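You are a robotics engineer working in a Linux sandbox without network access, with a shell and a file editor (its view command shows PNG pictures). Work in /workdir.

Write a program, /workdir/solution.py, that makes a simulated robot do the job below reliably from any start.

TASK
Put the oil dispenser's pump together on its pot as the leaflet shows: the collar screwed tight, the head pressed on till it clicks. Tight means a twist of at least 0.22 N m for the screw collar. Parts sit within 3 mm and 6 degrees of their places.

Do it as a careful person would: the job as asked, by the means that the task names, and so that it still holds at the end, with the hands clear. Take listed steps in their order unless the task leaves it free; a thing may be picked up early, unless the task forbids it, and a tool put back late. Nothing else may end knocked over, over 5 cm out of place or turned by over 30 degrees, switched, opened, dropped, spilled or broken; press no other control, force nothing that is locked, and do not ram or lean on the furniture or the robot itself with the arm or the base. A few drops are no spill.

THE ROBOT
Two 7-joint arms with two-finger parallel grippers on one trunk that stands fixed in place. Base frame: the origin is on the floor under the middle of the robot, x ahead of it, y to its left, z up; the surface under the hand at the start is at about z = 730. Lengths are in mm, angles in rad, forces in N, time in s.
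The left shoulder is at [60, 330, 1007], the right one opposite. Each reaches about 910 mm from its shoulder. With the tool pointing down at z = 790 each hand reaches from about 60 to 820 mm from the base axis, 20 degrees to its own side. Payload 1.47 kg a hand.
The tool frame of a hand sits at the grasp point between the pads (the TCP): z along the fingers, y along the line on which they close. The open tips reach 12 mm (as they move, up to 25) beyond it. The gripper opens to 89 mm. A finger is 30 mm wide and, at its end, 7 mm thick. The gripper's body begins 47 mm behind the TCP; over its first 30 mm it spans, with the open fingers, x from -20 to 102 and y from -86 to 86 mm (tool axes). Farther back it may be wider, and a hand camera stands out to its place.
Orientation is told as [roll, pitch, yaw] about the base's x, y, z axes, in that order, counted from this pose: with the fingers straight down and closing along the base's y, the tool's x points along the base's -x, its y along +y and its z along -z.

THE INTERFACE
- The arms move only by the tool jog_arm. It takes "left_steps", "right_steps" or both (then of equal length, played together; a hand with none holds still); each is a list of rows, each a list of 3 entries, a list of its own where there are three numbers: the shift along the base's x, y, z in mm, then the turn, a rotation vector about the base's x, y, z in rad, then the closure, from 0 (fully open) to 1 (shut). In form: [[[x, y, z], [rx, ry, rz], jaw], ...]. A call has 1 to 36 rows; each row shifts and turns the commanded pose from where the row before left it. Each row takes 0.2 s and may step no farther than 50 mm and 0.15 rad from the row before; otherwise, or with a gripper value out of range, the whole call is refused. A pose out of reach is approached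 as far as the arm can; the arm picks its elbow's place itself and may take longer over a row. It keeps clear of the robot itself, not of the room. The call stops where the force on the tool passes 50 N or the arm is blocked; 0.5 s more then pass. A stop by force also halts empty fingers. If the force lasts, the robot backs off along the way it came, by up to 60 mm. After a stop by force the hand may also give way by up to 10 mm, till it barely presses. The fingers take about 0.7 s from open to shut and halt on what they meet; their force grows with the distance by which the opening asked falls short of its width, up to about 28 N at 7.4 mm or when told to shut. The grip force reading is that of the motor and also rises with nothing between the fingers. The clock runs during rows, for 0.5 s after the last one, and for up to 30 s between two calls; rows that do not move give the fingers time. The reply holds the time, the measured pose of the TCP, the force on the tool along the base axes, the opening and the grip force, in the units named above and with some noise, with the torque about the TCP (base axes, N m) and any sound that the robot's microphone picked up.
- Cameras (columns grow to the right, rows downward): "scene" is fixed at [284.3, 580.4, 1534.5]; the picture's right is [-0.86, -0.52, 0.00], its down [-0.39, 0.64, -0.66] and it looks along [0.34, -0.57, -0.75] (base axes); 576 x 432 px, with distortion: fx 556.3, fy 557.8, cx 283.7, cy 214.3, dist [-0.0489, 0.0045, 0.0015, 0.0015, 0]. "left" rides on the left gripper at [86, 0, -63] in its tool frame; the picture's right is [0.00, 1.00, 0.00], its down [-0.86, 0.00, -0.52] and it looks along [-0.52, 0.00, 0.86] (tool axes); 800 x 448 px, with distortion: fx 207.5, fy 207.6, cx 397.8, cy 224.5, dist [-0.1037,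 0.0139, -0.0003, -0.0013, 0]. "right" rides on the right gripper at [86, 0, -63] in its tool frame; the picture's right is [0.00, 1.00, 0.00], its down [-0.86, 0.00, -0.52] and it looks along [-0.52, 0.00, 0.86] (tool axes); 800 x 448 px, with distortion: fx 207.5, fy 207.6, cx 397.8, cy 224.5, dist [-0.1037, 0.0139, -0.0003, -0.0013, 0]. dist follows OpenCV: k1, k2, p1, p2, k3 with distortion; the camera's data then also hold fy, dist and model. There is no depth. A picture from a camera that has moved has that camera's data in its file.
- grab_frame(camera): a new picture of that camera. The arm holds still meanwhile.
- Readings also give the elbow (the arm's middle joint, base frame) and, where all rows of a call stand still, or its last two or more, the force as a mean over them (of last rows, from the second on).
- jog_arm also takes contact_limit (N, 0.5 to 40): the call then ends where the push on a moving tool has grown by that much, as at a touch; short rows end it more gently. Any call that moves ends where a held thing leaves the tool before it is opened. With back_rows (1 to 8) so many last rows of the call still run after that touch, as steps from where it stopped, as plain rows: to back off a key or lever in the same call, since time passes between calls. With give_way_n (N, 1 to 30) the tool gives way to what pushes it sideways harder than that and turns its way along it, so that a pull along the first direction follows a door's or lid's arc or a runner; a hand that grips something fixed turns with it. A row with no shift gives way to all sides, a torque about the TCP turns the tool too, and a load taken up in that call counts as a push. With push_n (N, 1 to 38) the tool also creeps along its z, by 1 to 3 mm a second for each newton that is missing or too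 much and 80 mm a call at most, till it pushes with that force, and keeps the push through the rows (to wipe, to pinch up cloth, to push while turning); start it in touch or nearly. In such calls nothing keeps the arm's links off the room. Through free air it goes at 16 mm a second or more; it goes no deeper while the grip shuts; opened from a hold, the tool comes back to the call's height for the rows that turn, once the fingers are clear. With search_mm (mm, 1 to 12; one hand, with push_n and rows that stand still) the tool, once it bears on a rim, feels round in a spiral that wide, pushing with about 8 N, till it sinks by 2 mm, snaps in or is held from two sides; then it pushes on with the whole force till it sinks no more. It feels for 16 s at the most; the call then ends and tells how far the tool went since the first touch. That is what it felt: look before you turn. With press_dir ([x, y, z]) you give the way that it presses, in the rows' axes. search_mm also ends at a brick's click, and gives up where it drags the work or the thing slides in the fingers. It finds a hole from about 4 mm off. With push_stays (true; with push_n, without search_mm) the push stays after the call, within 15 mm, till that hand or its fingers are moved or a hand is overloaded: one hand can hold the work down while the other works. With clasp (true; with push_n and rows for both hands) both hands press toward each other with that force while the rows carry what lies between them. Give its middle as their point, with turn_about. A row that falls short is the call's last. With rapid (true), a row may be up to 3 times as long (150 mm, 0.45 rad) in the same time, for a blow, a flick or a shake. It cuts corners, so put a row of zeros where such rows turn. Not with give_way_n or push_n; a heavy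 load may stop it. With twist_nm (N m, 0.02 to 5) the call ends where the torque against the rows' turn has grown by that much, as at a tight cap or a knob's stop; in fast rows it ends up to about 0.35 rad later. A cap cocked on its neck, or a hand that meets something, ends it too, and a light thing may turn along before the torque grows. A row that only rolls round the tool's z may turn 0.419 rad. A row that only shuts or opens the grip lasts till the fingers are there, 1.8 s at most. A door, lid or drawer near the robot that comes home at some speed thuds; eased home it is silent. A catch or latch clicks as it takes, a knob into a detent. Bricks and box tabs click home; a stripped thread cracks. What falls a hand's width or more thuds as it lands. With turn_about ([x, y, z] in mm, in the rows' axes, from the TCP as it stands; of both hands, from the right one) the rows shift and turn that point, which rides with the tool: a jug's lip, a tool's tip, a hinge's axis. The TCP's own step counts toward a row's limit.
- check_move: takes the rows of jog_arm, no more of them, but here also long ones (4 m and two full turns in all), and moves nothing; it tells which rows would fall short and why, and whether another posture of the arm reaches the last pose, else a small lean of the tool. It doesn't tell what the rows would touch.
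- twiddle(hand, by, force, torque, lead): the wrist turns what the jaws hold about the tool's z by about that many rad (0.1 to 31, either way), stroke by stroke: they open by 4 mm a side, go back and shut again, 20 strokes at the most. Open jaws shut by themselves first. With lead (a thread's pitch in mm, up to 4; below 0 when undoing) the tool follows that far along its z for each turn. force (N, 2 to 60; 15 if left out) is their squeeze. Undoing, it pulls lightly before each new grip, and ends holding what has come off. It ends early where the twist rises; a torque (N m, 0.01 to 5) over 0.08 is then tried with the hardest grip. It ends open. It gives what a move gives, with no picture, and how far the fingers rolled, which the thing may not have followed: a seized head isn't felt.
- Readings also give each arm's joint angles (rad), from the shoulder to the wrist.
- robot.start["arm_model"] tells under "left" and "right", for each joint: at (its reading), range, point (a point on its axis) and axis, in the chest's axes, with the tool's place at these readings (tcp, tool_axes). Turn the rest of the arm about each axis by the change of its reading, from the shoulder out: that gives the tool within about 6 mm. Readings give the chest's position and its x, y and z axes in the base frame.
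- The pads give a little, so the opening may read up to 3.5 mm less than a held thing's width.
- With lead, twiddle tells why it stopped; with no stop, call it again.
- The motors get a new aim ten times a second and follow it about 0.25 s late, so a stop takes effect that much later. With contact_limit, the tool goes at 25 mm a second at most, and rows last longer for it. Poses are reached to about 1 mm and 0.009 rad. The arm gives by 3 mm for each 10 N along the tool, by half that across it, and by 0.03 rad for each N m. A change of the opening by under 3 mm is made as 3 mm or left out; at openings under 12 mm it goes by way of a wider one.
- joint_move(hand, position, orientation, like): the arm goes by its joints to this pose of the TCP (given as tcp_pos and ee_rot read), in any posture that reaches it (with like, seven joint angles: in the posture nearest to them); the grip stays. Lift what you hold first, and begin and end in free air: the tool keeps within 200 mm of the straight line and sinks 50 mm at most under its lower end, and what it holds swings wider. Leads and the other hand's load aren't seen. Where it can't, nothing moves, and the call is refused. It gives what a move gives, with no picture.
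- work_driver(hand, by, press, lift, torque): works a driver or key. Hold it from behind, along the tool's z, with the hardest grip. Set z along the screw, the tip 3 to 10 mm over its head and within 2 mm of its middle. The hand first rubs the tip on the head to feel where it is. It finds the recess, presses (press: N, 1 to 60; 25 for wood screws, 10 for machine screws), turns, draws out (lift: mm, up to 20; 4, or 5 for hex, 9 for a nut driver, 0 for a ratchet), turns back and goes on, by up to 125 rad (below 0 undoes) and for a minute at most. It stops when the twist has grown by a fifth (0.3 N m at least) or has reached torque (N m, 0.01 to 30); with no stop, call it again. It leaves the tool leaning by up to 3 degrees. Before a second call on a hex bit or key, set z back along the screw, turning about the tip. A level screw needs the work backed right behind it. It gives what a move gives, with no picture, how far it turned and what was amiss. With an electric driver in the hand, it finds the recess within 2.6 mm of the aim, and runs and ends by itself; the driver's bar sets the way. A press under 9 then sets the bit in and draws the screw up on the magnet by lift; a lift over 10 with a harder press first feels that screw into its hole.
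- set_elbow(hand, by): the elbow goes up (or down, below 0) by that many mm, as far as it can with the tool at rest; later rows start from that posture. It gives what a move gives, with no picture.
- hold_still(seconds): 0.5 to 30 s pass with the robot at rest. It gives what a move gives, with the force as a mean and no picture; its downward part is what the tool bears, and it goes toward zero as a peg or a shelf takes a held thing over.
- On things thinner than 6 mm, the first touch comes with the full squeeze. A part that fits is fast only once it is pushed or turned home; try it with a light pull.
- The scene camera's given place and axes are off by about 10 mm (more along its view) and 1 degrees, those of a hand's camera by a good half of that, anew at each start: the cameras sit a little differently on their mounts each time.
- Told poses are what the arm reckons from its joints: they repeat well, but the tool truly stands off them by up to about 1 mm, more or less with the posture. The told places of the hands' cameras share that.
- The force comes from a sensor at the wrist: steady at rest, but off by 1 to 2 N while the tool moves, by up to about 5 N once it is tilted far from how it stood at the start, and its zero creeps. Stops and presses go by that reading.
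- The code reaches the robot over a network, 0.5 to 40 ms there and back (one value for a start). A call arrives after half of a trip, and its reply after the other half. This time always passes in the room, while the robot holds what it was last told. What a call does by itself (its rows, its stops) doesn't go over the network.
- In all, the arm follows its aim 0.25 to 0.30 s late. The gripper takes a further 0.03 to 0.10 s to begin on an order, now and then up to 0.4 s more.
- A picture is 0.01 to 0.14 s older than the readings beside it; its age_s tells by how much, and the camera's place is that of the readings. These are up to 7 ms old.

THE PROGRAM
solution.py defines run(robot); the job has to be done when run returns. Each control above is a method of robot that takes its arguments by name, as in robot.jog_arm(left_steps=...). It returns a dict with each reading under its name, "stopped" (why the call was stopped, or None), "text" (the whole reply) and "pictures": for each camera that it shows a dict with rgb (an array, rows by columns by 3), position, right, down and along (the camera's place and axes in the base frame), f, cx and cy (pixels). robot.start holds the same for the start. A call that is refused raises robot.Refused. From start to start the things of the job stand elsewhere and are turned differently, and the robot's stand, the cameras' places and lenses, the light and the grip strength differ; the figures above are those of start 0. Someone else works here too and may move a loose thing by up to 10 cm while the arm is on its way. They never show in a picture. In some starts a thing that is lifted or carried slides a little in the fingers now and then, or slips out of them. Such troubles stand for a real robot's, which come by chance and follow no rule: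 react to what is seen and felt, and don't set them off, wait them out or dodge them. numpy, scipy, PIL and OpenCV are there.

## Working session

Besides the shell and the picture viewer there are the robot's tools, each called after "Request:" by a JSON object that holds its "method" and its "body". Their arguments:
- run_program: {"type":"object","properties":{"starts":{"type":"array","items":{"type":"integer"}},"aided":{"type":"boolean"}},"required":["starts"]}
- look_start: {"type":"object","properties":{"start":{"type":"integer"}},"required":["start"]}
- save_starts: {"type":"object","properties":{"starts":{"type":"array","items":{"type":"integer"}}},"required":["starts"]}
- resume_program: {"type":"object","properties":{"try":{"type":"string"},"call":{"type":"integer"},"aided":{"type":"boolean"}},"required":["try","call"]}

Start 0 reads:
t: 0.0
left_tcp_pos: [421.3, 192.6, 1010.1]
left_ee_rot: [0.0, 0.0, 0.002]
left_contact_force: [0.0, 0.0, 0.0]
left_ft_torque: [0.0, 0.0, 0.0]
left_opening: 88.7
left_finger_force: 0.0
left_joint angles: [0.668, -0.318, -0.269, 2.227, -0.089, 1.222, -2.698]
left_elbow: [35.0, 368.0, 1301.0]
right_tcp_pos: [445.0, -127.0, 1020.3]
right_ee_rot: [0.0, 0.0, 0.0]
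right_contact_force: [0.0, 0.0, 0.0]
right_ft_torque: [0.0, 0.0, 0.0]
right_opening: 88.7
right_finger_force: 0.0
right_joint angles: [0.82, -0.152, -0.314, 2.044, -0.049, 1.243, -2.616]
right_elbow: [74.9, -337.2, 1303.9]
chest position: [0.1, -0.2, 1007.0]
chest axes: [[1.0, 0.0004, 0.0], [-0.0004, 1.0, 0.0], [0.0, 0.0, 1.0]]
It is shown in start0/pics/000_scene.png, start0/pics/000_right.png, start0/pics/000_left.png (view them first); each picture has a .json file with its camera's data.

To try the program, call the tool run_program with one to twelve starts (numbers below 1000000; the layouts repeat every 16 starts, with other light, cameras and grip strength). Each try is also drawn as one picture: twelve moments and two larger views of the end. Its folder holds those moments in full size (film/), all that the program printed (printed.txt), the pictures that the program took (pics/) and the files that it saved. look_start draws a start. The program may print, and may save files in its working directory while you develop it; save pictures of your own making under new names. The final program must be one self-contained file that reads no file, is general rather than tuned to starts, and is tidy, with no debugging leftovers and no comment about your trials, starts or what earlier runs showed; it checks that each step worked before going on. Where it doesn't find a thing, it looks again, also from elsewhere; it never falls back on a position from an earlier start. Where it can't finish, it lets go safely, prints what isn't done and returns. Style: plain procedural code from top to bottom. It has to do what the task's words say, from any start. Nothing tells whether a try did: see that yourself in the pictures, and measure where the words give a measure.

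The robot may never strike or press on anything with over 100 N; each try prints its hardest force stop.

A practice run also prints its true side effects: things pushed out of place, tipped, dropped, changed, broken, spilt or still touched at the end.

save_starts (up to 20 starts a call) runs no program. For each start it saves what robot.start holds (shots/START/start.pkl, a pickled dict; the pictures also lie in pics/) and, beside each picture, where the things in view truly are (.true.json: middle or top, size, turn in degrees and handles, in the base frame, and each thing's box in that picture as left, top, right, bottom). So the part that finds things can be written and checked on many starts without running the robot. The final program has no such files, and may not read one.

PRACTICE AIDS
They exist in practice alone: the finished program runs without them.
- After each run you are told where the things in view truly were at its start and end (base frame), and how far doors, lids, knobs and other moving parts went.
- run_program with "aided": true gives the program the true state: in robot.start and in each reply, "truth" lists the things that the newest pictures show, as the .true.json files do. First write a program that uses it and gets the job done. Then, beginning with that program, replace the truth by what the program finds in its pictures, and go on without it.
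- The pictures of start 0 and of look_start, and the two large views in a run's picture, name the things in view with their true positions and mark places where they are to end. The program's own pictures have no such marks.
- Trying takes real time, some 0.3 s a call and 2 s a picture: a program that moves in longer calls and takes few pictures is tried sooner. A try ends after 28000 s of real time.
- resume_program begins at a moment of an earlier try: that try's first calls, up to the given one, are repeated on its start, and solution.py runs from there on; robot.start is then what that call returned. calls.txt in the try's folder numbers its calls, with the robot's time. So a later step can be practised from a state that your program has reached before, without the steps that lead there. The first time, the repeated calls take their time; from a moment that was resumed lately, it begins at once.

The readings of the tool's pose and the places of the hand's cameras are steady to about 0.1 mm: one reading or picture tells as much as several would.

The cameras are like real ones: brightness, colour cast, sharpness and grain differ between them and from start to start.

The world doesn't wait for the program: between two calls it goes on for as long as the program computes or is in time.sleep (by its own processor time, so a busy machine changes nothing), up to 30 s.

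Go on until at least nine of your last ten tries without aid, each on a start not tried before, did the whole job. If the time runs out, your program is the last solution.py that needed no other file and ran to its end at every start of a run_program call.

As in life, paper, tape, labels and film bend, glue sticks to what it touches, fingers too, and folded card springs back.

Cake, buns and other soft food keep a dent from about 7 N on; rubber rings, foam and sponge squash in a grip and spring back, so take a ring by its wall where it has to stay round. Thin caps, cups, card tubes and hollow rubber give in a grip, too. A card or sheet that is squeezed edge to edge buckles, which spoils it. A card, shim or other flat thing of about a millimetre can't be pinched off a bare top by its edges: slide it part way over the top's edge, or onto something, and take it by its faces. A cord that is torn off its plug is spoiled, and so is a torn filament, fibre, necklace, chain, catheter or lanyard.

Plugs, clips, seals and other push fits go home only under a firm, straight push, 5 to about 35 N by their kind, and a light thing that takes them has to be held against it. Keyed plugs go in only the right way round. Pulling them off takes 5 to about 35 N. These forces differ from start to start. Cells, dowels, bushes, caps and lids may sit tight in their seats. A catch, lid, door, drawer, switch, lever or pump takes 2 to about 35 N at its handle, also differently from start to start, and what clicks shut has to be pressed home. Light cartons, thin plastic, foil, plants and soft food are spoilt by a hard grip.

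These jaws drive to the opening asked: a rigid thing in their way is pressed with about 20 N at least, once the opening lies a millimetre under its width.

```bash
cd /workdir; ls -laR . | head -50; cat start0/pics/*.json; nproc; python3 -c "import cv2, scipy, numpy; print(cv2.__version__, scipy.__version__, numpy.__version__)"
```

```text
.:
total 16
drwxr-xr-x  4 agent agent 4096 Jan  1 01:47 .
drwxr-xr-x 22 root  root  4096 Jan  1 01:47 ..
drwxr-xr-x  2 agent agent 4096 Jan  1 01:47 pics
drwxr-xr-x  3 agent agent 4096 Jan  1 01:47 start0

./pics:
total 8
drwxr-xr-x 2 agent agent 4096 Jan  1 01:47 .
drwxr-xr-x 4 agent agent 4096 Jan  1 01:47 ..

./start0:
total 12
drwxr-xr-x 3 agent agent 4096 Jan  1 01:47 .
drwxr-xr-x 4 agent agent 4096 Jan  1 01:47 ..
drwxr-xr-x 2 agent agent 4096 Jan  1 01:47 pics

./start0/pics:
total 1400
drwxr-xr-x 2 agent agent   4096 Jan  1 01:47 .
drwxr-xr-x 3 agent agent   4096 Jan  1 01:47 ..
-rw-r--r-- 1 agent agent    273 Jan  1  1970 000_left.json
-rw-r--r-- 1 agent agent 497945 Jan  1  1970 000_left.png
-rw-r--r-- 1 agent agent    274 Jan  1  1970 000_right.json
-rw-r--r-- 1 agent agent 540480 Jan  1  1970 000_right.png
-rw-r--r-- 1 agent agent    275 Jan  1  1970 000_scene.json
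-rw-r--r-- 1 agent agent 370389 Jan  1  1970 000_scene.png
{"position": [335.9, 193.2, 1072.8], "right": [-0.0019, 1.0, 0.0014], "down": [0.8552, 0.0009, 0.5182], "along": [0.5182, 0.0023, -0.8552], "f": 207.5, "cx": 397.8, "cy": 224.5, "fy": 207.6, "dist": [-0.1037, 0.0139, -0.0003, -0.0013, 0], "model": "radial", "age_s": 0.075}{"position": [359.5, -127.4, 1082.6], "right": [-0.0004, 1.0, 0.0011], "down": [0.8558, -0.0003, 0.5173], "along": [0.5173, 0.0012, -0.8558], "f": 207.5, "cx": 397.8, "cy": 224.5, "fy": 207.6, "dist": [-0.1037, 0.0139, -0.0003, -0.0013, 0], "model": "radial", "age_s": 0.08}{"position": [284.3, 580.4, 1534.5], "right": [-0.8555, -0.5179, 0.0], "down": [-0.3877, 0.6405, -0.6629], "along": [0.3433, -0.5671, -0.7487], "f": 556.3, "cx": 283.7, "cy": 214.3, "fy": 557.8, "dist": [-0.0489, 0.0045, 0.0015, 0.0015, 0], "model": "radial", "age_s": 0.079}2
4.12.0 1.16.1 2.3.5
```

View /workdir/start0/pics/000_scene.png

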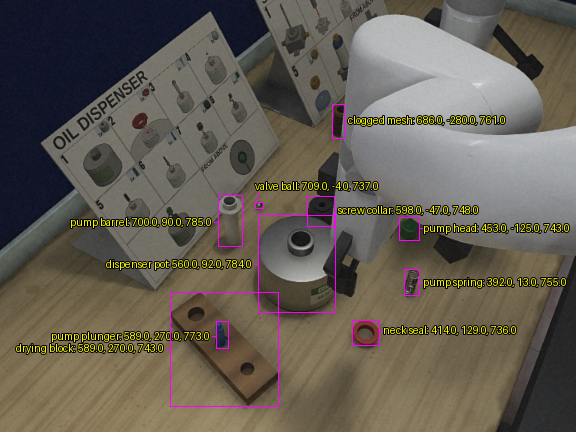

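View /workdir/start0/pics/000_right.png

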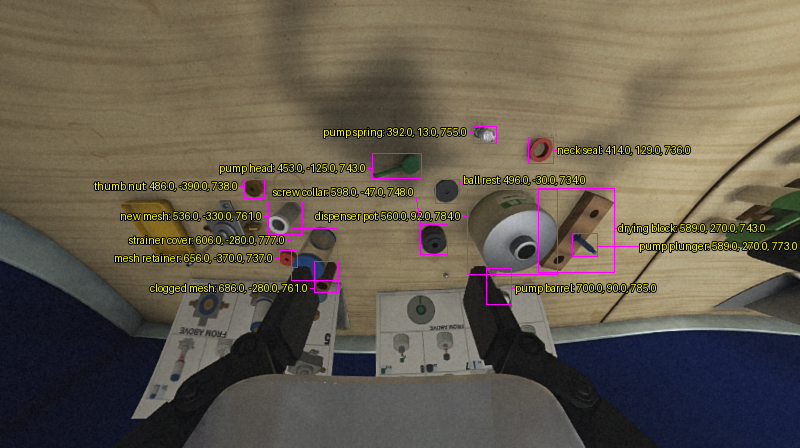

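View /workdir/start0/pics/000_left.png

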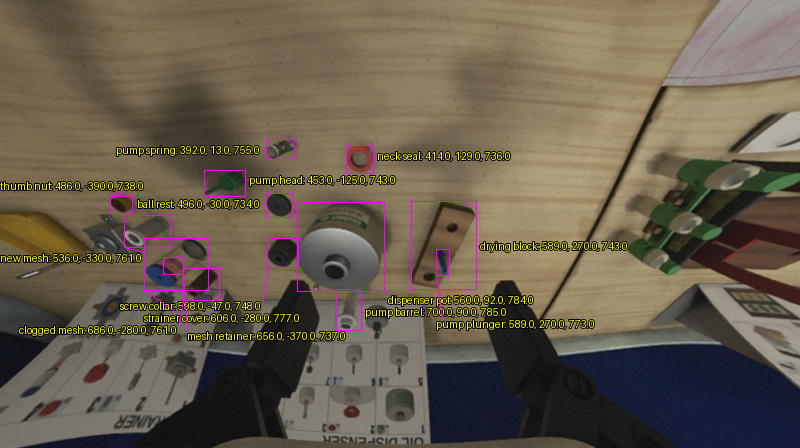

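Request:
{"method": "save_starts", "body": {"starts": [0,1,2,3,4,5,6,7,8,9,10,11,12,13,14,15]}}

```text
shots/0: start.pkl, pics/000_scene.true.json, pics/000_right.true.json, pics/000_left.true.json
shots/1: start.pkl, pics/000_scene.true.json, pics/000_right.true.json, pics/000_left.true.json
shots/2: start.pkl, pics/000_scene.true.json, pics/000_right.true.json, pics/000_left.true.json
shots/3: start.pkl, pics/000_scene.true.json, pics/000_right.true.json, pics/000_left.true.json
shots/4: start.pkl, pics/000_scene.true.json, pics/000_right.true.json, pics/000_left.true.json
shots/5: start.pkl, pics/000_scene.true.json, pics/000_right.true.json, pics/000_left.true.json
shots/6: start.pkl, pics/000_scene.true.json, pics/000_right.true.json, pics/000_left.true.json
shots/7: start.pkl, pics/000_scene.true.json, pics/000_right.true.json, pics/000_left.true.json
shots/8: start.pkl, pics/000_scene.true.json, pics/000_right.true.json, pics/000_left.true.json
shots/9: start.pkl, pics/000_scene.true.json, pics/000_right.true.json, pics/000_left.true.json
shots/10: start.pkl, pics/000_scene.true.json, pics/000_right.true.json, pics/000_left.true.json
shots/11: start.pkl, pics/000_scene.true.json, pics/000_right.true.json, pics/000_left.true.json
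shots/12: start.pkl, pics/000_scene.true.json, pics/000_right.true.json, pics/000_left.true.json
shots/13: start.pkl, pics/000_scene.true.json, pics/000_right.true.json, pics/000_left.true.json
shots/14: start.pkl, pics/000_scene.true.json, pics/000_right.true.json, pics/000_left.true.json
shots/15: start.pkl, pics/000_scene.true.json, pics/000_right.true.json, pics/000_left.true.json
```

Request:
{"method": "look_start", "body": {"start": 1}}

```text
t: 0.0
left_tcp_pos: [434.1, 160.6, 1047.0]
left_ee_rot: [0.0, 0.0, 0.002]
left_contact_force: [0.0, 0.0, 0.0]
left_ft_torque: [0.0, 0.0, 0.0]
left_opening: 88.8
left_finger_force: 0.1
left_joint angles: [0.696, -0.239, -0.241, 2.054, -0.059, 1.321, -2.663]
left_elbow: [53.1, 352.1, 1304.2]
right_tcp_pos: [417.4, -199.7, 1064.5]
right_ee_rot: [0.0, -0.002, 0.0]
right_contact_force: [0.0, 0.0, 0.0]
right_ft_torque: [0.0, 0.0, 0.0]
right_opening: 88.8
right_finger_force: 0.2
right_joint angles: [1.407, -0.548, -0.813, 2.082, -0.391, 1.464, -2.426]
right_elbow: [78.0, -456.0, 1275.9]
chest position: [-0.0, -0.0, 1006.9]
chest axes: [[1.0, 0.0004, 0.0], [-0.0004, 1.0, 0.0], [0.0, 0.0, 1.0]]
pictures: runs/002_start1/pics/000_scene.png, runs/002_start1/pics/000_right.png, runs/002_start1/pics/000_left.png
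```

```bash
cd /workdir; ls shots/0 shots/0/pics; cat shots/0/pics/000_right.true.json; echo; cat shots/0/pics/000_scene.true.json; python3 -c "
import pickle
d=pickle.load(open('shots/0/start.pkl','rb'))
for k,v in d.items():
    if k!='pictures': print(k, v)
    else: print({c:{a:(b.shape if a=='rgb' else b) for a,b in p.items()} for c,p in v.items()})
"
```

```text
shots/0:
pics
start.pkl

shots/0/pics:
000_left.json
000_left.png
000_left.true.json
000_right.json
000_right.png
000_right.true.json
000_scene.json
000_scene.png
000_scene.true.json
{"time_s": 0.0, "things": [{"name": "dispenser pot", "centre": [560.0, 92.0, 784.0], "size": [136.0, 136.0, 108.0], "yaw": -96.0, "tilt": 0, "foot_top_z": [730.0, 838.0], "box": [467, 189, 557, 274]}, {"name": "neck seal", "centre": [414.0, 129.0, 736.0], "size": [42.0, 42.0, 12.0], "yaw": -118.0, "tilt": 0, "foot_top_z": [730.0, 742.0], "box": [528, 137, 553, 163]}, {"name": "pump barrel", "centre": [700.0, 90.0, 785.0], "size": [40.0, 40.0, 111.0], "yaw": 73.0, "tilt": 0, "foot_top_z": [730.0, 841.0], "box": [486, 268, 511, 304]}, {"name": "valve ball", "centre": [709.0, -4.0, 737.0], "size": [14.0, 14.0, 14.0], "yaw": 124.0, "tilt": 0, "foot_top_z": [730.0, 744.0]}, {"name": "pump spring", "centre": [392.0, 13.0, 755.0], "size": [18.0, 18.0, 50.0], "yaw": 52.0, "tilt": 0, "foot_top_z": [730.0, 780.0], "box": [473, 126, 496, 143]}, {"name": "pump plunger", "centre": [589.0, 270.0, 773.0], "size": [19.0, 19.0, 75.0], "yaw": -104.0, "tilt": 0, "foot_top_z": [736.0, 811.0], "box": [572, 233, 597, 256]}, {"name": "screw collar", "centre": [598.0, -47.0, 748.0], "size": [52.0, 52.0, 36.0], "yaw": -77.0, "tilt": 0, "foot_top_z": [730.0, 766.0], "box": [420, 224, 447, 254]}, {"name": "pump head", "centre": [453.0, -125.0, 743.0],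 "size": [30.0, 84.0, 26.0], "yaw": 19.0, "tilt": 0, "foot_top_z": [730.0, 756.0], "box": [372, 153, 421, 178]}, {"name": "ball rest", "centre": [496.0, -30.0, 734.0], "size": [44.0, 44.0, 8.0], "yaw": 90.0, "tilt": 0, "foot_top_z": [730.0, 738.0], "box": [435, 179, 459, 203]}, {"name": "strainer cover", "centre": [606.0, -280.0, 777.0], "size": [56.0, 56.0, 94.0], "yaw": 90.0, "tilt": 0, "foot_top_z": [730.0, 823.0], "box": [291, 228, 337, 280]}, {"name": "drying block", "centre": [589.0, 270.0, 743.0], "size": [60.0, 190.0, 26.0], "yaw": -104.0, "tilt": 0, "foot_top_z": [730.0, 756.0], "box": [538, 188, 614, 272]}, {"name": "new mesh", "centre": [536.0, -330.0, 761.0], "size": [36.0, 36.0, 62.0], "yaw": 90.0, "tilt": 0, "foot_top_z": [730.0, 792.0], "box": [268, 201, 302, 234]}, {"name": "clogged mesh", "centre": [686.0, -280.0, 761.0], "size": [36.0, 36.0, 62.0], "yaw": 90.0, "tilt": 0, "foot_top_z": [730.0, 792.0], "box": [314, 261, 338, 292]}, {"name": "thumb nut", "centre": [486.0, -390.0, 738.0], "size": [32.0, 32.0, 16.0], "yaw": 90.0, "tilt": 0, "foot_top_z": [730.0, 746.0], "box": [244, 179, 264, 198]}, {"name": "mesh retainer", "centre": [656.0, -370.0, 737.0], "size": [38.0, 38.0, 14.0], "yaw": 90.0, "tilt": 0, "foot_top_z": [730.0, 744.0], "box": [279, 250, 297, 267]}]}
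{"time_s": 0.0, "things": [{"name": "dispenser pot", "centre": [560.0, 92.0, 784.0], "size": [136.0, 136.0, 108.0], "yaw": -96.0, "tilt": 0, "foot_top_z": [730.0, 838.0], "box": [258, 215, 335, 312]}, {"name": "neck seal", "centre": [414.0, 129.0, 736.0], "size": [42.0, 42.0, 12.0], "yaw": -118.0, "tilt": 0, "foot_top_z": [730.0, 742.0], "box": [352, 320, 379, 345]}, {"name": "pump barrel", "centre": [700.0, 90.0, 785.0], "size": [40.0, 40.0, 111.0], "yaw": 73.0, "tilt": 0, "foot_top_z": [730.0, 841.0], "box": [218, 195, 242, 246]}, {"name": "valve ball", "centre": [709.0, -4.0, 737.0], "size": [14.0, 14.0, 14.0], "yaw": 124.0, "tilt": 0, "foot_top_z": [730.0, 744.0], "box": [255, 202, 263, 208]}, {"name": "pump spring", "centre": [392.0, 13.0, 755.0], "size": [18.0, 18.0, 50.0], "yaw": 52.0, "tilt": 0, "foot_top_z": [730.0, 780.0], "box": [404, 269, 419, 295]}, {"name": "pump plunger", "centre": [589.0, 270.0, 773.0], "size": [19.0, 19.0, 75.0], "yaw": -104.0, "tilt": 0, "foot_top_z": [736.0, 811.0], "box": [216, 321, 228, 348]}, {"name": "screw collar", "centre": [598.0, -47.0, 748.0], "size": [52.0, 52.0, 36.0], "yaw": -77.0, "tilt": 0, "foot_top_z": [730.0, 766.0], "box": [307, 196, 334, 226]}, {"name": "pump head", "centre": [453.0, -125.0, 743.0], "size": [30.0, 84.0, 26.0], "yaw": 19.0, "tilt": 0, "foot_top_z": [730.0, 756.0], "box": [399, 217, 419, 240]}, {"name": "ball rest", "centre": [496.0, -30.0, 734.0], "size": [44.0, 44.0, 8.0], "yaw": 90.0, "tilt": 0, "foot_top_z": [730.0, 738.0]}, {"name": "strainer cover", "centre": [606.0, -280.0, 777.0], "size": [56.0, 56.0, 94.0], "yaw": 90.0, "tilt": 0, "foot_top_z": [730.0, 823.0]}, {"name": "drying block", "centre": [589.0, 270.0, 743.0], "size": [60.0, 190.0, 26.0], "yaw": -104.0, "tilt": 0, "foot_top_z": [730.0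, 756.0], "box": [170, 292, 278, 406]}, {"name": "new mesh", "centre": [536.0, -330.0, 761.0], "size": [36.0, 36.0, 62.0], "yaw": 90.0, "tilt": 0, "foot_top_z": [730.0, 792.0]}, {"name": "clogged mesh", "centre": [686.0, -280.0, 761.0], "size": [36.0, 36.0, 62.0], "yaw": 90.0, "tilt": 0, "foot_top_z": [730.0, 792.0], "box": [332, 104, 344, 138]}, {"name": "thumb nut", "centre": [486.0, -390.0, 738.0], "size": [32.0, 32.0, 16.0], "yaw": 90.0, "tilt": 0, "foot_top_z": [730.0, 746.0]}, {"name": "mesh retainer", "centre": [656.0, -370.0, 737.0], "size": [38.0, 38.0, 14.0], "yaw": 90.0, "tilt": 0, "foot_top_z": [730.0, 744.0]}]}stopped None
text t: 0.0
left_tcp_pos: [421.3, 192.6, 1010.1]
left_ee_rot: [0.0, 0.0, 0.002]
left_contact_force: [0.0, 0.0, 0.0]
left_ft_torque: [0.0, 0.0, 0.0]
left_opening: 88.7
left_finger_force: 0.0
left_joint angles: [0.668, -0.318, -0.269, 2.227, -0.089, 1.222, -2.698]
left_elbow: [35.0, 368.0, 1301.0]
right_tcp_pos: [445.0, -127.0, 1020.3]
right_ee_rot: [0.0, 0.0, 0.0]
right_contact_force: [0.0, 0.0, 0.0]
right_ft_torque: [0.0, 0.0, 0.0]
right_opening: 88.7
right_finger_force: 0.0
right_joint angles: [0.82, -0.152, -0.314, 2.044, -0.049, 1.243, -2.616]
right_elbow: [74.9, -337.2, 1303.9]
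chest position: [0.1, -0.2, 1007.0]
chest axes: [[1.0, 0.0004, 0.0], [-0.0004, 1.0, 0.0], [0.0, 0.0, 1.0]]
t 0.0
left_tcp_pos [421.3, 192.6, 1010.1]
left_ee_rot [0.0, 0.0, 0.002]
left_contact_force [0.0, 0.0, 0.0]
left_ft_torque [0.0, 0.0, 0.0]
left_opening 88.7
left_finger_force 0.0
left_joint angles [0.668, -0.318, -0.269, 2.227, -0.089, 1.222, -2.698]
left_elbow [35.0, 368.0, 1301.0]
right_tcp_pos [445.0, -127.0, 1020.3]
right_ee_rot [0.0, 0.0, 0.0]
right_contact_force [0.0, 0.0, 0.0]
right_ft_torque [0.0, 0.0, 0.0]
right_opening 88.7
right_finger_force 0.0
right_joint angles [0.82, -0.152, -0.314, 2.044, -0.049, 1.243, -2.616]
right_elbow [74.9, -337.2, 1303.9]
chest position [0.1, -0.2, 1007.0]
chest axes [[1.0, 0.0004, 0.0], [-0.0004, 1.0, 0.0], [0.0, 0.0, 1.0]]
{'scene': {'position': array([ 284.3,  580.4, 1534.5]), 'right': array([-0.8555, -0.5179,  0.    ]), 'down': array([-0.3877,  0.6405, -0.6629]), 'along': array([ 0.3433, -0.5671, -0.7487]), 'f': 556.3, 'cx': 283.7, 'cy': 214.3, 'fy': 557.8, 'dist': array([-0.0489,  0.0045,  0.0015,  0.0015,  0.    ]), 'model': 'radial', 'age_s': 0.079, 'rgb': (432, 576, 3)}, 'right': {'position': array([ 359.5, -127.4, 1082.6]), 'right': array([-4.0e-04,  1.0e+00,  1.1e-03]), 'down': array([ 8.558e-01, -3.000e-04,  5.173e-01]), 'along': array([ 0.5173,  0.0012, -0.8558]), 'f': 207.5, 'cx': 397.8, 'cy': 224.5, 'fy': 207.6, 'dist': array([-0.1037,  0.0139, -0.0003, -0.0013,  0.    ]), 'model': 'radial', 'age_s': 0.08, 'rgb': (448, 800, 3)}, 'left': {'position': array([ 335.9,  193.2, 1072.8]), 'right': array([-0.0019,  1.    ,  0.0014]), 'down': array([0.8552, 0.0009, 0.5182]), 'along': array([ 0.5182,  0.0023, -0.8552]), 'f': 207.5, 'cx': 397.8, 'cy': 224.5, 'fy': 207.6, 'dist': array([-0.1037,  0.0139, -0.0003, -0.0013,  0.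    ]), 'model': 'radial', 'age_s': 0.075, 'rgb': (448, 800, 3)}}
arm_model {'left': {'at': [0.66811, -0.31695, -0.2693, 2.22652, -0.08866, 1.22225, -2.6981], 'range': [[-3.05433, 3.05433], [-2.02458, 2.05949], [-3.05433, 3.05433], [-0.05236, 3.15905], [-3.05433, 3.05433], [-1.65806, 3.10669], [-3.05433, 3.05433]], 'point': [[60.0, 330.0, 0.0], [60.0, 330.0, 0.0], [-11.7, 386.6, 278.4], [34.7, 367.7, 294.2], [352.5, 225.0, 249.8], [352.5, 225.0, 249.8], [421.2, 192.5, 152.9]], 'axis': [[0.0, 0.0, -1.0], [0.6195, 0.785, 0.0], [0.2446, -0.193, -0.9502], [0.3987, 0.9133, -0.0829], [-0.8497, 0.4019, 0.3413], [0.4277, 0.9039, 0.0003], [-0.0004, -0.0001, 1.0]], 'slides': [False, False, False, False, False, False, False], 'tcp': [421.3, 192.5, 3.1], 'tool_axes': [[-1.0, -0.0016, -0.0004], [-0.0016, 1.0, 0.0001], [0.0004, 0.0001, -1.0]]}, 'right': {'at': [0.82013, -0.15167, -0.31381, 2.04361, -0.04939, 1.24337, -2.6159], 'range': [[-3.05433, 3.05433], [-2.02458, 2.05949], [-3.05433, 3.05433], [-0.05236, 3.15905], [-3.05433, 3.05433], [-1.65806, 3.10669], [-3.05433, 3.05433]], 'point': [[60.0, -330.0, 0.0], [60.0, -330.0, 0.0], [29.8, -362.4, 289.6], [75.3, -337.3, 297.2], [379.3, -165.4, 260.1], [379.3, -165.4, 260.1], [445.0, -127.3, 163.0]], 'axis': [[0.0, 0.0, 1.0], [-0.7313, 0.6821, 0.0], [-0.103, -0.1105, 0.9885], [-0.4874, 0.8719, 0.0466], [0.8189, 0.475, -0.3223], [-0.5018, 0.865, 0.0], [-0.0006, -0.0004, -1.0]], 'slides': [False, False, False, False, False, False, False], 'tcp': [444.9, -127.4, 13.2], 'tool_axes': [[-1.0, 0.0, 0.0006], [0.0, 1.0, -0.0004], [-0.0006, -0.0004, -1.0]]}}
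```

View /workdir/runs/002_start1/pics/000_scene.png

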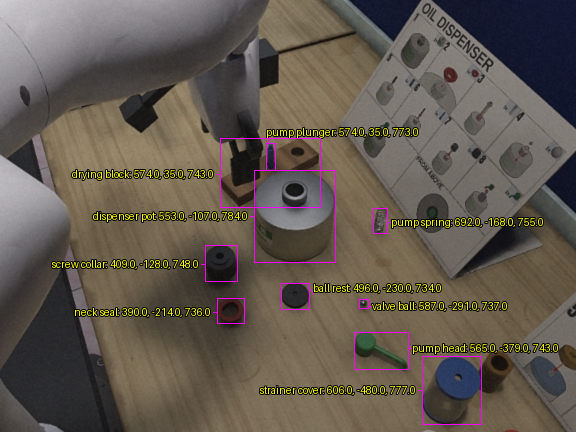

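```bash
cd /workdir; cat > tab.py <<'E'
import json,pickle,numpy as np
from PIL import Image
for s in range(16):
    T={}
    for c in ['scene','left','right']:
        for t in json.load(open(f'shots/{s}/pics/000_{c}.true.json'))['things']:
            T[t['name']]=t
    d=pickle.load(open(f'shots/{s}/start.pkl','rb'))
    print('START',s,d['left_tcp_pos'],d['right_tcp_pos'],d['pictures']['scene']['position'])
    for n,t in T.items():
        print('   ',n,t['centre'],t['size'],t['yaw'],t['tilt'],t['foot_top_z'], {k:v for k,v in t.items() if k not in ('name','centre','size','yaw','tilt','foot_top_z','box')} or '')
for k in range(2):
    im=Image.new('RGB',(576*3,432*3))
    for i in range(8):
        s=k*8+i
        d=pickle.load(open(f'shots/{s}/start.pkl','rb'))
        im.paste(Image.fromarray(d['pictures']['scene']['rgb']),((i%3)*576,(i//3)*432))
    im.save(f'pics/scenes{k}.png')
E
python3 tab.py
```

```text
START 0 [421.3, 192.6, 1010.1] [445.0, -127.0, 1020.3] [ 284.3  580.4 1534.5]
    dispenser pot [560.0, 92.0, 784.0] [136.0, 136.0, 108.0] -96.0 0 [730.0, 838.0] 
    neck seal [414.0, 129.0, 736.0] [42.0, 42.0, 12.0] -118.0 0 [730.0, 742.0] 
    pump barrel [700.0, 90.0, 785.0] [40.0, 40.0, 111.0] 73.0 0 [730.0, 841.0] 
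    valve ball [709.0, -4.0, 737.0] [14.0, 14.0, 14.0] 124.0 0 [730.0, 744.0] 
    pump spring [392.0, 13.0, 755.0] [18.0, 18.0, 50.0] 52.0 0 [730.0, 780.0] 
    pump plunger [589.0, 270.0, 773.0] [19.0, 19.0, 75.0] -104.0 0 [736.0, 811.0] 
    screw collar [598.0, -47.0, 748.0] [52.0, 52.0, 36.0] -77.0 0 [730.0, 766.0] 
    pump head [453.0, -125.0, 743.0] [30.0, 84.0, 26.0] 19.0 0 [730.0, 756.0] 
    ball rest [496.0, -30.0, 734.0] [44.0, 44.0, 8.0] 90.0 0 [730.0, 738.0] 
    strainer cover [606.0, -280.0, 777.0] [56.0, 56.0, 94.0] 90.0 0 [730.0, 823.0] 
    drying block [589.0, 270.0, 743.0] [60.0, 190.0, 26.0] -104.0 0 [730.0, 756.0] 
    new mesh [536.0, -330.0, 761.0] [36.0, 36.0, 62.0] 90.0 0 [730.0, 792.0] 
    clogged mesh [686.0, -280.0, 761.0] [36.0, 36.0, 62.0] 90.0 0 [730.0, 792.0] 
    thumb nut [486.0, -390.0, 738.0] [32.0, 32.0, 16.0] 90.0 0 [730.0, 746.0] 
    mesh retainer [656.0, -370.0, 737.0] [38.0, 38.0, 14.0] 90.0 0 [730.0, 744.0] 
START 1 [434.1, 160.6, 1047.0] [417.4, -199.7, 1064.5] [ 270.4 -658.4 1519.4]
    dispenser pot [553.0, -107.0, 784.0] [136.0, 136.0, 108.0] -95.0 0 [730.0, 838.0] 
    neck seal [390.0, -214.0, 736.0] [42.0, 42.0, 12.0] 35.0 0 [730.0, 742.0] 
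    pump barrel [570.0, 129.0, 785.0] [40.0, 40.0, 111.0] 85.0 0 [730.0, 841.0] 
    valve ball [587.0, -291.0, 737.0] [14.0, 14.0, 14.0] -144.0 0 [730.0, 744.0] 
    pump spring [692.0, -168.0, 755.0] [18.0, 18.0, 50.0] 111.0 0 [730.0, 780.0] 
    pump plunger [574.0, 35.0, 773.0] [19.0, 19.0, 75.0] -78.0 0 [736.0, 811.0] 
    screw collar [409.0, -128.0, 748.0] [52.0, 52.0, 36.0] -152.0 0 [730.0, 766.0] 
    pump head [565.0, -379.0, 743.0] [30.0, 84.0, 26.0] 34.0 0 [730.0, 756.0] 
    ball rest [496.0, -230.0, 734.0] [44.0, 44.0, 8.0] 90.0 0 [730.0, 738.0] 
    drying block [574.0, 35.0, 743.0] [60.0, 190.0, 26.0] -78.0 0 [730.0, 756.0] 
    small coconut oil bottle [566.0, 487.0, 788.0] [38.0, 38.0, 116.0] -70.0 0 [730.0, 846.0] 
    strainer cover [606.0, -480.0, 777.0] [56.0, 56.0, 94.0] 90.0 0 [730.0, 823.0] 
START 2 [381.1, 262.4, 1081.2] [445.1, -126.1, 1024.2] [  94.6  659.6 1331.5]
    dispenser pot [569.0, 65.0, 784.0] [136.0, 136.0, 108.0] -91.0 0 [730.0, 838.0] 
    neck seal [679.0, -239.0, 736.0] [42.0, 42.0, 12.0] 60.0 0 [730.0, 742.0] 
    pump barrel [448.0, 77.0, 785.0] [40.0, 40.0, 111.0] 142.0 0 [730.0, 841.0] 
    valve ball [668.0, 131.0, 737.0] [14.0, 14.0, 14.0] 47.0 0 [730.0, 744.0] 
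    pump spring [422.0, 187.0, 755.0] [18.0, 18.0, 50.0] 133.0 0 [730.0, 780.0] 
    pump plunger [600.0, 222.0, 773.0] [19.0, 19.0, 75.0] -99.0 0 [736.0, 811.0] 
    screw collar [380.0, -72.0, 748.0] [52.0, 52.0, 36.0] 102.0 0 [730.0, 766.0] 
    pump head [511.0, -236.0, 743.0] [30.0, 84.0, 26.0] -30.0 0 [730.0, 756.0] 
    ball rest [496.0, -80.0, 734.0] [44.0, 44.0, 8.0] 90.0 0 [730.0, 738.0] 
    strainer cover [606.0, -330.0, 777.0] [56.0, 56.0, 94.0] 90.0 0 [730.0, 823.0] 
    new mesh [536.0, -380.0, 761.0] [36.0, 36.0, 62.0] 90.0 0 [730.0, 792.0] 
    drying block [600.0, 222.0, 743.0] [60.0, 190.0, 26.0] -99.0 0 [730.0, 756.0] 
    clogged mesh [686.0, -330.0, 761.0] [36.0, 36.0, 62.0] 90.0 0 [730.0, 792.0] 
    thumb nut [486.0, -440.0, 738.0] [32.0, 32.0, 16.0] 90.0 0 [730.0, 746.0] 
    leaflet [833.0, -40.0, 863.0] [420.0, 193.0, 265.0] -87.0 0 [730.0, 995.0] 
START 3 [469.8, 370.4, 1043.2] [459.4, -55.0, 1016.7] [  82.2  681.1 1209.4]
    dispenser pot [636.0, 43.0, 784.0] [136.0, 136.0, 108.0] 2.0 0 [730.0, 838.0] 
    neck seal [439.0, -202.0, 736.0] [42.0, 42.0, 12.0] -21.0 0 [730.0, 742.0] 
    pump barrel [598.0, 277.0, 785.0] [40.0, 40.0, 111.0] 70.0 0 [730.0, 841.0] 
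    valve ball [613.0, -72.0, 737.0] [14.0, 14.0, 14.0] -104.0 0 [730.0, 744.0] 
    pump spring [687.0, 245.0, 755.0] [18.0, 18.0, 50.0] -157.0 0 [730.0, 780.0] 
    pump plunger [649.0, 179.0, 773.0] [19.0, 19.0, 75.0] -91.0 0 [736.0, 811.0] 
    screw collar [485.0, 102.0, 748.0] [52.0, 52.0, 36.0] -151.0 0 [730.0, 766.0] 
    pump head [380.0, 10.0, 743.0] [30.0, 84.0, 26.0] -128.0 0 [730.0, 756.0] 
    ball rest [546.0, -80.0, 734.0] [44.0, 44.0, 8.0] 90.0 0 [730.0, 738.0] 
    small coconut oil bottle [616.0, 637.0, 788.0] [38.0, 38.0, 116.0] -70.0 0 [730.0, 846.0] 
    drying block [649.0, 179.0, 743.0] [60.0, 190.0, 26.0] -91.0 0 [730.0, 756.0] 
    strainer cover [656.0, -330.0, 777.0] [56.0, 56.0, 94.0] 90.0 0 [730.0, 823.0] 
    new mesh [586.0, -380.0, 761.0] [36.0, 36.0, 62.0] 90.0 0 [730.0, 792.0] 
START 4 [430.4, 169.9, 1005.6] [393.5, -243.6, 1108.3] [ 238.6  785.7 1664.4]
    dispenser pot [438.0, -51.0, 784.0] [136.0, 136.0, 108.0] 105.0 0 [730.0, 838.0] 
    neck seal [740.0, -147.0, 736.0] [42.0, 42.0, 12.0] -71.0 0 [730.0, 742.0] 
    pump barrel [641.0, 153.0, 785.0] [40.0, 40.0, 111.0] 55.0 0 [730.0, 841.0] 
    valve ball [625.0, -239.0, 737.0] [14.0, 14.0, 14.0] 94.0 0 [730.0, 744.0] 
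    pump spring [644.0, -171.0, 755.0] [18.0, 18.0, 50.0] -68.0 0 [730.0, 780.0] 
    pump plunger [640.0, 60.0, 773.0] [19.0, 19.0, 75.0] -96.0 0 [736.0, 811.0] 
    screw collar [581.0, -41.0, 748.0] [52.0, 52.0, 36.0] -83.0 0 [730.0, 766.0] 
    pump head [656.0, -362.0, 743.0] [30.0, 84.0, 26.0] 86.0 0 [730.0, 756.0] 
    drying block [640.0, 60.0, 743.0] [60.0, 190.0, 26.0] -96.0 0 [730.0, 756.0] 
    ball rest [546.0, -180.0, 734.0] [44.0, 44.0, 8.0] 90.0 0 [730.0, 738.0] 
    small coconut oil bottle [536.0, 537.0, 788.0] [38.0, 38.0, 116.0] -90.0 0 [730.0, 846.0] 
START 5 [421.6, 192.0, 1030.9] [351.6, -172.1, 1104.2] [ 288.7 -732.6 1330.6]
    dispenser pot [641.0, -18.0, 784.0] [136.0, 136.0, 108.0] -85.0 0 [730.0, 838.0] 
    neck seal [525.0, 10.0, 736.0] [42.0, 42.0, 12.0] -164.0 0 [730.0, 742.0] 
    pump barrel [707.0, 227.0, 785.0] [40.0, 40.0, 111.0] -156.0 0 [730.0, 841.0] 
    valve ball [635.0, 205.0, 737.0] [14.0, 14.0, 14.0] 149.0 0 [730.0, 744.0] 
    pump spring [609.0, -129.0, 755.0] [18.0, 18.0, 50.0] 12.0 0 [730.0, 780.0] 
    pump plunger [613.0, 116.0, 773.0] [19.0, 19.0, 75.0] -91.0 0 [736.0, 811.0] 
    screw collar [410.0, -223.0, 748.0] [52.0, 52.0, 36.0] -166.0 0 [730.0, 766.0] 
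    pump head [523.0, -247.0, 743.0] [30.0, 84.0, 26.0] 16.0 0 [730.0, 756.0] 
    drying block [613.0, 116.0, 743.0] [60.0, 190.0, 26.0] -91.0 0 [730.0, 756.0] 
    ball rest [546.0, -130.0, 734.0] [44.0, 44.0, 8.0] 90.0 0 [730.0, 738.0] 
START 6 [401.5, 229.9, 1083.1] [449.9, -110.4, 1035.0] [ 400.5 -622.1 1395.9]
    dispenser pot [523.0, 41.0, 784.0] [136.0, 136.0, 108.0] -81.0 0 [730.0, 838.0] 
    neck seal [399.0, -35.0, 736.0] [42.0, 42.0, 12.0] -99.0 0 [730.0, 742.0] 
    pump barrel [734.0, 170.0, 785.0] [40.0, 40.0, 111.0] 136.0 0 [730.0, 841.0] 
    valve ball [621.0, -234.0, 737.0] [14.0, 14.0, 14.0] -128.0 0 [730.0, 744.0] 
    pump spring [656.0, 82.0, 755.0] [18.0, 18.0, 50.0] 24.0 0 [730.0, 780.0] 
    pump plunger [565.0, 227.0, 773.0] [19.0, 19.0, 75.0] -116.0 0 [736.0, 811.0] 
    screw collar [639.0, -128.0, 748.0] [52.0, 52.0, 36.0] -90.0 0 [730.0, 766.0] 
    pump head [702.0, -131.0, 743.0] [30.0, 84.0, 26.0] -8.0 0 [730.0, 756.0] 
    ball rest [546.0, -80.0, 734.0] [44.0, 44.0, 8.0] 90.0 0 [730.0, 738.0] 
    drying block [565.0, 227.0, 743.0] [60.0, 190.0, 26.0] -116.0 0 [730.0, 756.0] 
    strainer cover [656.0, -330.0, 777.0] [56.0, 56.0, 94.0] 90.0 0 [730.0, 823.0] 
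    new mesh [586.0, -380.0, 761.0] [36.0, 36.0, 62.0] 90.0 0 [730.0, 792.0] 
START 7 [484.5, 83.3, 1012.5] [350.0, -175.9, 1099.1] [ 203.1 -815.7 1337.7]
    dispenser pot [554.0, -96.0, 784.0] [136.0, 136.0, 108.0] -100.0 0 [730.0, 838.0] 
    neck seal [483.0, -369.0, 736.0] [42.0, 42.0, 12.0] 172.0 0 [730.0, 742.0] 
    pump barrel [445.0, 22.0, 785.0] [40.0, 40.0, 111.0] -174.0 0 [730.0, 841.0] 
    valve ball [444.0, -74.0, 737.0] [14.0, 14.0, 14.0] -67.0 0 [730.0, 744.0] 
    pump spring [662.0, -75.0, 755.0] [18.0, 18.0, 50.0] 69.0 0 [730.0, 780.0] 
    pump plunger [613.0, 50.0, 773.0] [19.0, 19.0, 75.0] -94.0 0 [736.0, 811.0] 
    screw collar [682.0, -137.0, 748.0] [52.0, 52.0, 36.0] -21.0 0 [730.0, 766.0] 
    pump head [356.0, -268.0, 743.0] [30.0, 84.0, 26.0] -21.0 0 [730.0, 756.0] 
    drying block [613.0, 50.0, 743.0] [60.0, 190.0, 26.0] -94.0 0 [730.0, 756.0] 
    ball rest [496.0, -230.0, 734.0] [44.0, 44.0, 8.0] 90.0 0 [730.0, 738.0] 
    leaflet [850.0, -71.0, 863.0] [420.0, 193.0, 265.0] -89.0 0 [730.0, 995.0] 
START 8 [402.2, 228.8, 1107.7] [447.0, -118.2, 1019.2] [ 368.9  583.  1493.1]
    dispenser pot [520.0, 60.0, 784.0] [136.0, 136.0, 108.0] 6.0 0 [730.0, 838.0] 
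    neck seal [744.0, -24.0, 736.0] [42.0, 42.0, 12.0] 153.0 0 [730.0, 742.0] 
    pump barrel [463.0, 201.0, 785.0] [40.0, 40.0, 111.0] 85.0 0 [730.0, 841.0] 
    valve ball [677.0, -82.0, 737.0] [14.0, 14.0, 14.0] 74.0 0 [730.0, 744.0] 
    pump spring [688.0, 25.0, 755.0] [18.0, 18.0, 50.0] -60.0 0 [730.0, 780.0] 
    pump plunger [655.0, 208.0, 773.0] [19.0, 19.0, 75.0] -93.0 0 [736.0, 811.0] 
    screw collar [565.0, -182.0, 748.0] [52.0, 52.0, 36.0] 128.0 0 [730.0, 766.0] 
    pump head [678.0, -199.0, 743.0] [30.0, 84.0, 26.0] -54.0 0 [730.0, 756.0] 
    ball rest [546.0, -80.0, 734.0] [44.0, 44.0, 8.0] 90.0 0 [730.0, 738.0] 
    strainer cover [656.0, -330.0, 777.0] [56.0, 56.0, 94.0] 90.0 0 [730.0, 823.0] 
    new mesh [586.0, -380.0, 761.0] [36.0, 36.0, 62.0] 90.0 0 [730.0, 792.0] 
    thumb nut [536.0, -440.0, 738.0] [32.0, 32.0, 16.0] 90.0 0 [730.0, 746.0] 
    clogged mesh [736.0, -330.0, 761.0] [36.0, 36.0, 62.0] 90.0 0 [730.0, 792.0] 
    drying block [655.0, 208.0, 743.0] [60.0, 190.0, 26.0] -93.0 0 [730.0, 756.0] 
START 9 [429.8, 172.5, 1057.6] [426.8, -179.9, 1058.4] [  312.4 -1110.1  1617.1]
    dispenser pot [636.0, -83.0, 784.0] [136.0, 136.0, 108.0] -93.0 0 [730.0, 838.0] 
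    neck seal [459.0, -134.0, 736.0] [42.0, 42.0, 12.0] 154.0 0 [730.0, 742.0] 
    pump barrel [577.0, 118.0, 785.0] [40.0, 40.0, 111.0] -118.0 0 [730.0, 841.0] 
    valve ball [735.0, -137.0, 737.0] [14.0, 14.0, 14.0] 16.0 0 [730.0, 744.0] 
    pump spring [639.0, -222.0, 755.0] [18.0, 18.0, 50.0] 166.0 0 [730.0, 780.0] 
    pump plunger [633.0, 33.0, 773.0] [19.0, 19.0, 75.0] -90.0 0 [736.0, 811.0] 
    screw collar [460.0, 31.0, 748.0] [52.0, 52.0, 36.0] 93.0 0 [730.0, 766.0] 
    pump head [787.0, -358.0, 743.0] [30.0, 84.0, 26.0] 109.0 0 [730.0, 756.0] 
    ball rest [546.0, -230.0, 734.0] [44.0, 44.0, 8.0] 90.0 0 [730.0, 738.0] 
    drying block [633.0, 33.0, 743.0] [60.0, 190.0, 26.0] -90.0 0 [730.0, 756.0] 
    small coconut oil bottle [536.0, 487.0, 788.0] [38.0, 38.0, 116.0] -90.0 0 [730.0, 846.0] 
START 10 [456.6, 77.0, 1047.4] [439.9, -311.6, 1039.7] [ 357.9 -716.9 1313.7]
    dispenser pot [623.0, -53.0, 784.0] [136.0, 136.0, 108.0] -81.0 0 [730.0, 838.0] 
    neck seal [479.0, -18.0, 736.0] [42.0, 42.0, 12.0] 0.0 0 [730.0, 742.0] 
    pump barrel [622.0, -181.0, 785.0] [40.0, 40.0, 111.0] 51.0 0 [730.0, 841.0] 
    valve ball [463.0, -314.0, 737.0] [14.0, 14.0, 14.0] -143.0 0 [730.0, 744.0] 
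    pump spring [734.0, -10.0, 755.0] [18.0, 18.0, 50.0] 136.0 0 [730.0, 780.0] 
    pump plunger [618.0, 137.0, 773.0] [19.0, 19.0, 75.0] -78.0 0 [736.0, 811.0] 
    screw collar [578.0, -261.0, 748.0] [52.0, 52.0, 36.0] 22.0 0 [730.0, 766.0] 
    pump head [732.0, -254.0, 743.0] [30.0, 84.0, 26.0] -78.0 0 [730.0, 756.0] 
    ball rest [546.0, -180.0, 734.0] [44.0, 44.0, 8.0] 90.0 0 [730.0, 738.0] 
    drying block [618.0, 137.0, 743.0] [60.0, 190.0, 26.0] -78.0 0 [730.0, 756.0] 
    strainer cover [656.0, -430.0, 777.0] [56.0, 56.0, 94.0] 90.0 0 [730.0, 823.0] 
    new mesh [586.0, -480.0, 761.0] [36.0, 36.0, 62.0] 90.0 0 [730.0, 792.0] 
    thumb nut [536.0, -540.0, 738.0] [32.0, 32.0, 16.0] 90.0 0 [730.0, 746.0] 
    clogged mesh [736.0, -430.0, 761.0] [36.0, 36.0, 62.0] 90.0 0 [730.0, 792.0] 
START 11 [421.9, 189.2, 1028.0] [450.4, -106.1, 1000.3] [ -37.1 -829.2 1495.1]
    dispenser pot [597.0, 100.0, 784.0] [136.0, 136.0, 108.0] 2.0 0 [730.0, 838.0] 
    neck seal [525.0, -181.0, 736.0] [42.0, 42.0, 12.0] 40.0 0 [730.0, 742.0] 
    pump barrel [468.0, 102.0, 785.0] [40.0, 40.0, 111.0] -127.0 0 [730.0, 841.0] 
    valve ball [546.0, -125.0, 737.0] [14.0, 14.0, 14.0] -72.0 0 [730.0, 744.0] 
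    pump spring [404.0, 27.0, 755.0] [18.0, 18.0, 50.0] 22.0 0 [730.0, 780.0] 
    pump plunger [571.0, 284.0, 773.0] [19.0, 19.0, 75.0] -53.0 0 [736.0, 811.0] 
    screw collar [609.0, -68.0, 748.0] [52.0, 52.0, 36.0] 88.0 0 [730.0, 766.0] 
    pump head [463.0, -103.0, 743.0] [30.0, 84.0, 26.0] -95.0 0 [730.0, 756.0] 
    ball rest [496.0, -30.0, 734.0] [44.0, 44.0, 8.0] 90.0 0 [730.0, 738.0] 
    strainer cover [606.0, -280.0, 777.0] [56.0, 56.0, 94.0] 90.0 0 [730.0, 823.0] 
    drying block [571.0, 284.0, 743.0] [60.0, 190.0, 26.0] -53.0 0 [730.0, 756.0] 
    new mesh [536.0, -330.0, 761.0] [36.0, 36.0, 62.0] 90.0 0 [730.0, 792.0] 
    clogged mesh [686.0, -280.0, 761.0] [36.0, 36.0, 62.0] 90.0 0 [730.0, 792.0] 
    thumb nut [486.0, -390.0, 738.0] [32.0, 32.0, 16.0] 90.0 0 [730.0, 746.0] 
    mesh retainer [656.0, -370.0, 737.0] [38.0, 38.0, 14.0] 90.0 0 [730.0, 744.0] 
    leaflet [830.0, 44.0, 863.0] [420.0, 193.0, 265.0] -91.0 0 [730.0, 995.0] 
START 12 [428.2, 175.5, 1008.9] [418.3, -198.2, 1086.8] [ 187.6 -692.  1359. ]
    dispenser pot [552.0, -6.0, 784.0] [136.0, 136.0, 108.0] -93.0 0 [730.0, 838.0] 
    neck seal [402.0, -54.0, 736.0] [42.0, 42.0, 12.0] -36.0 0 [730.0, 742.0] 
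    pump barrel [410.0, 111.0, 785.0] [40.0, 40.0, 111.0] -100.0 0 [730.0, 841.0] 
    valve ball [737.0, -22.0, 737.0] [14.0, 14.0, 14.0] 50.0 0 [730.0, 744.0] 
    pump spring [665.0, 6.0, 755.0] [18.0, 18.0, 50.0] -122.0 0 [730.0, 780.0] 
    pump plunger [616.0, 121.0, 773.0] [19.0, 19.0, 75.0] -84.0 0 [736.0, 811.0] 
    screw collar [513.0, -244.0, 748.0] [52.0, 52.0, 36.0] -1.0 0 [730.0, 766.0] 
    pump head [708.0, -189.0, 743.0] [30.0, 84.0, 26.0] -27.0 0 [730.0, 756.0] 
    drying block [616.0, 121.0, 743.0] [60.0, 190.0, 26.0] -84.0 0 [730.0, 756.0] 
    ball rest [496.0, -130.0, 734.0] [44.0, 44.0, 8.0] 90.0 0 [730.0, 738.0] 
    strainer cover [606.0, -380.0, 777.0] [56.0, 56.0, 94.0] 90.0 0 [730.0, 823.0] 
    new mesh [536.0, -430.0, 761.0] [36.0, 36.0, 62.0] 90.0 0 [730.0, 792.0] 
START 13 [363.9, 144.0, 1106.7] [403.9, -225.8, 1098.5] [ 377.7  478.2 1494. ]
    dispenser pot [485.0, -45.0, 784.0] [136.0, 136.0, 108.0] -80.0 0 [730.0, 838.0] 
    neck seal [424.0, -202.0, 736.0] [42.0, 42.0, 12.0] -63.0 0 [730.0, 742.0] 
    pump barrel [648.0, 161.0, 785.0] [40.0, 40.0, 111.0] 5.0 0 [730.0, 841.0] 
    valve ball [574.0, -290.0, 737.0] [14.0, 14.0, 14.0] 108.0 0 [730.0, 744.0] 
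    pump spring [682.0, 41.0, 755.0] [18.0, 18.0, 50.0] 168.0 0 [730.0, 780.0] 
    pump plunger [636.0, 90.0, 773.0] [19.0, 19.0, 75.0] -90.0 0 [736.0, 811.0] 
    screw collar [664.0, -200.0, 748.0] [52.0, 52.0, 36.0] -163.0 0 [730.0, 766.0] 
    pump head [715.0, -58.0, 743.0] [30.0, 84.0, 26.0] 40.0 0 [730.0, 756.0] 
    ball rest [546.0, -180.0, 734.0] [44.0, 44.0, 8.0] 90.0 0 [730.0, 738.0] 
    strainer cover [656.0, -430.0, 777.0] [56.0, 56.0, 94.0] 90.0 0 [730.0, 823.0] 
START 14 [389.4, 368.4, 1060.4] [454.7, -87.1, 1051.1] [ 344.3  833.5 1412.6]
    dispenser pot [554.0, 94.0, 784.0] [136.0, 136.0, 108.0] -89.0 0 [730.0, 838.0] 
    neck seal [678.0, 78.0, 736.0] [42.0, 42.0, 12.0] -129.0 0 [730.0, 742.0] 
    pump barrel [616.0, 348.0, 785.0] [40.0, 40.0, 111.0] -78.0 0 [730.0, 841.0] 
    valve ball [448.0, 157.0, 737.0] [14.0, 14.0, 14.0] -147.0 0 [730.0, 744.0] 
    pump spring [392.0, 212.0, 755.0] [18.0, 18.0, 50.0] 94.0 0 [730.0, 780.0] 
    pump plunger [621.0, 225.0, 773.0] [19.0, 19.0, 75.0] -92.0 0 [736.0, 811.0] 
    screw collar [380.0, 53.0, 748.0] [52.0, 52.0, 36.0] 6.0 0 [730.0, 766.0] 
    pump head [627.0, -45.0, 743.0] [30.0, 84.0, 26.0] 49.0 0 [730.0, 756.0] 
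    ball rest [496.0, -30.0, 734.0] [44.0, 44.0, 8.0] 90.0 0 [730.0, 738.0] 
    strainer cover [606.0, -280.0, 777.0] [56.0, 56.0, 94.0] 90.0 0 [730.0, 823.0] 
    new mesh [536.0, -330.0, 761.0] [36.0, 36.0, 62.0] 90.0 0 [730.0, 792.0] 
    drying block [621.0, 225.0, 743.0] [60.0, 190.0, 26.0] -92.0 0 [730.0, 756.0] 
    clogged mesh [686.0, -280.0, 761.0] [36.0, 36.0, 62.0] 90.0 0 [730.0, 792.0] 
    small coconut oil bottle [486.0, 687.0, 788.0] [38.0, 38.0, 116.0] -90.0 0 [730.0, 846.0] 
    thumb nut [486.0, -390.0, 738.0] [32.0, 32.0, 16.0] 90.0 0 [730.0, 746.0] 
START 15 [355.1, 165.4, 1099.4] [440.6, -141.7, 997.5] [ 123.2  784.1 1702.7]
    dispenser pot [590.0, 57.0, 784.0] [136.0, 136.0, 108.0] -98.0 0 [730.0, 838.0] 
    neck seal [571.0, -203.0, 736.0] [42.0, 42.0, 12.0] -20.0 0 [730.0, 742.0] 
    pump barrel [410.0, 188.0, 785.0] [40.0, 40.0, 111.0] 63.0 0 [730.0, 841.0] 
    valve ball [457.0, -178.0, 737.0] [14.0, 14.0, 14.0] 82.0 0 [730.0, 744.0] 
    pump spring [694.0, 134.0, 755.0] [18.0, 18.0, 50.0] 16.0 0 [730.0, 780.0] 
    pump plunger [601.0, 202.0, 773.0] [19.0, 19.0, 75.0] -94.0 0 [736.0, 811.0] 
    screw collar [408.0, -112.0, 748.0] [52.0, 52.0, 36.0] 76.0 0 [730.0, 766.0] 
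    pump head [449.0, 55.0, 743.0] [30.0, 84.0, 26.0] 111.0 0 [730.0, 756.0] 
    ball rest [496.0, -80.0, 734.0] [44.0, 44.0, 8.0] 90.0 0 [730.0, 738.0] 
    strainer cover [606.0, -330.0, 777.0] [56.0, 56.0, 94.0] 90.0 0 [730.0, 823.0] 
    new mesh [536.0, -380.0, 761.0] [36.0, 36.0, 62.0] 90.0 0 [730.0, 792.0] 
    clogged mesh [686.0, -330.0, 761.0] [36.0, 36.0, 62.0] 90.0 0 [730.0, 792.0] 
    thumb nut [486.0, -440.0, 738.0] [32.0, 32.0, 16.0] 90.0 0 [730.0, 746.0] 
    drying block [601.0, 202.0, 743.0] [60.0, 190.0, 26.0] -94.0 0 [730.0, 756.0] 
    mesh retainer [656.0, -420.0, 737.0] [38.0, 38.0, 14.0] 90.0 0 [730.0, 744.0] 
    leaflet [836.0, -15.0, 863.0] [420.0, 193.0, 265.0] -94.0 0 [730.0, 995.0] 
```

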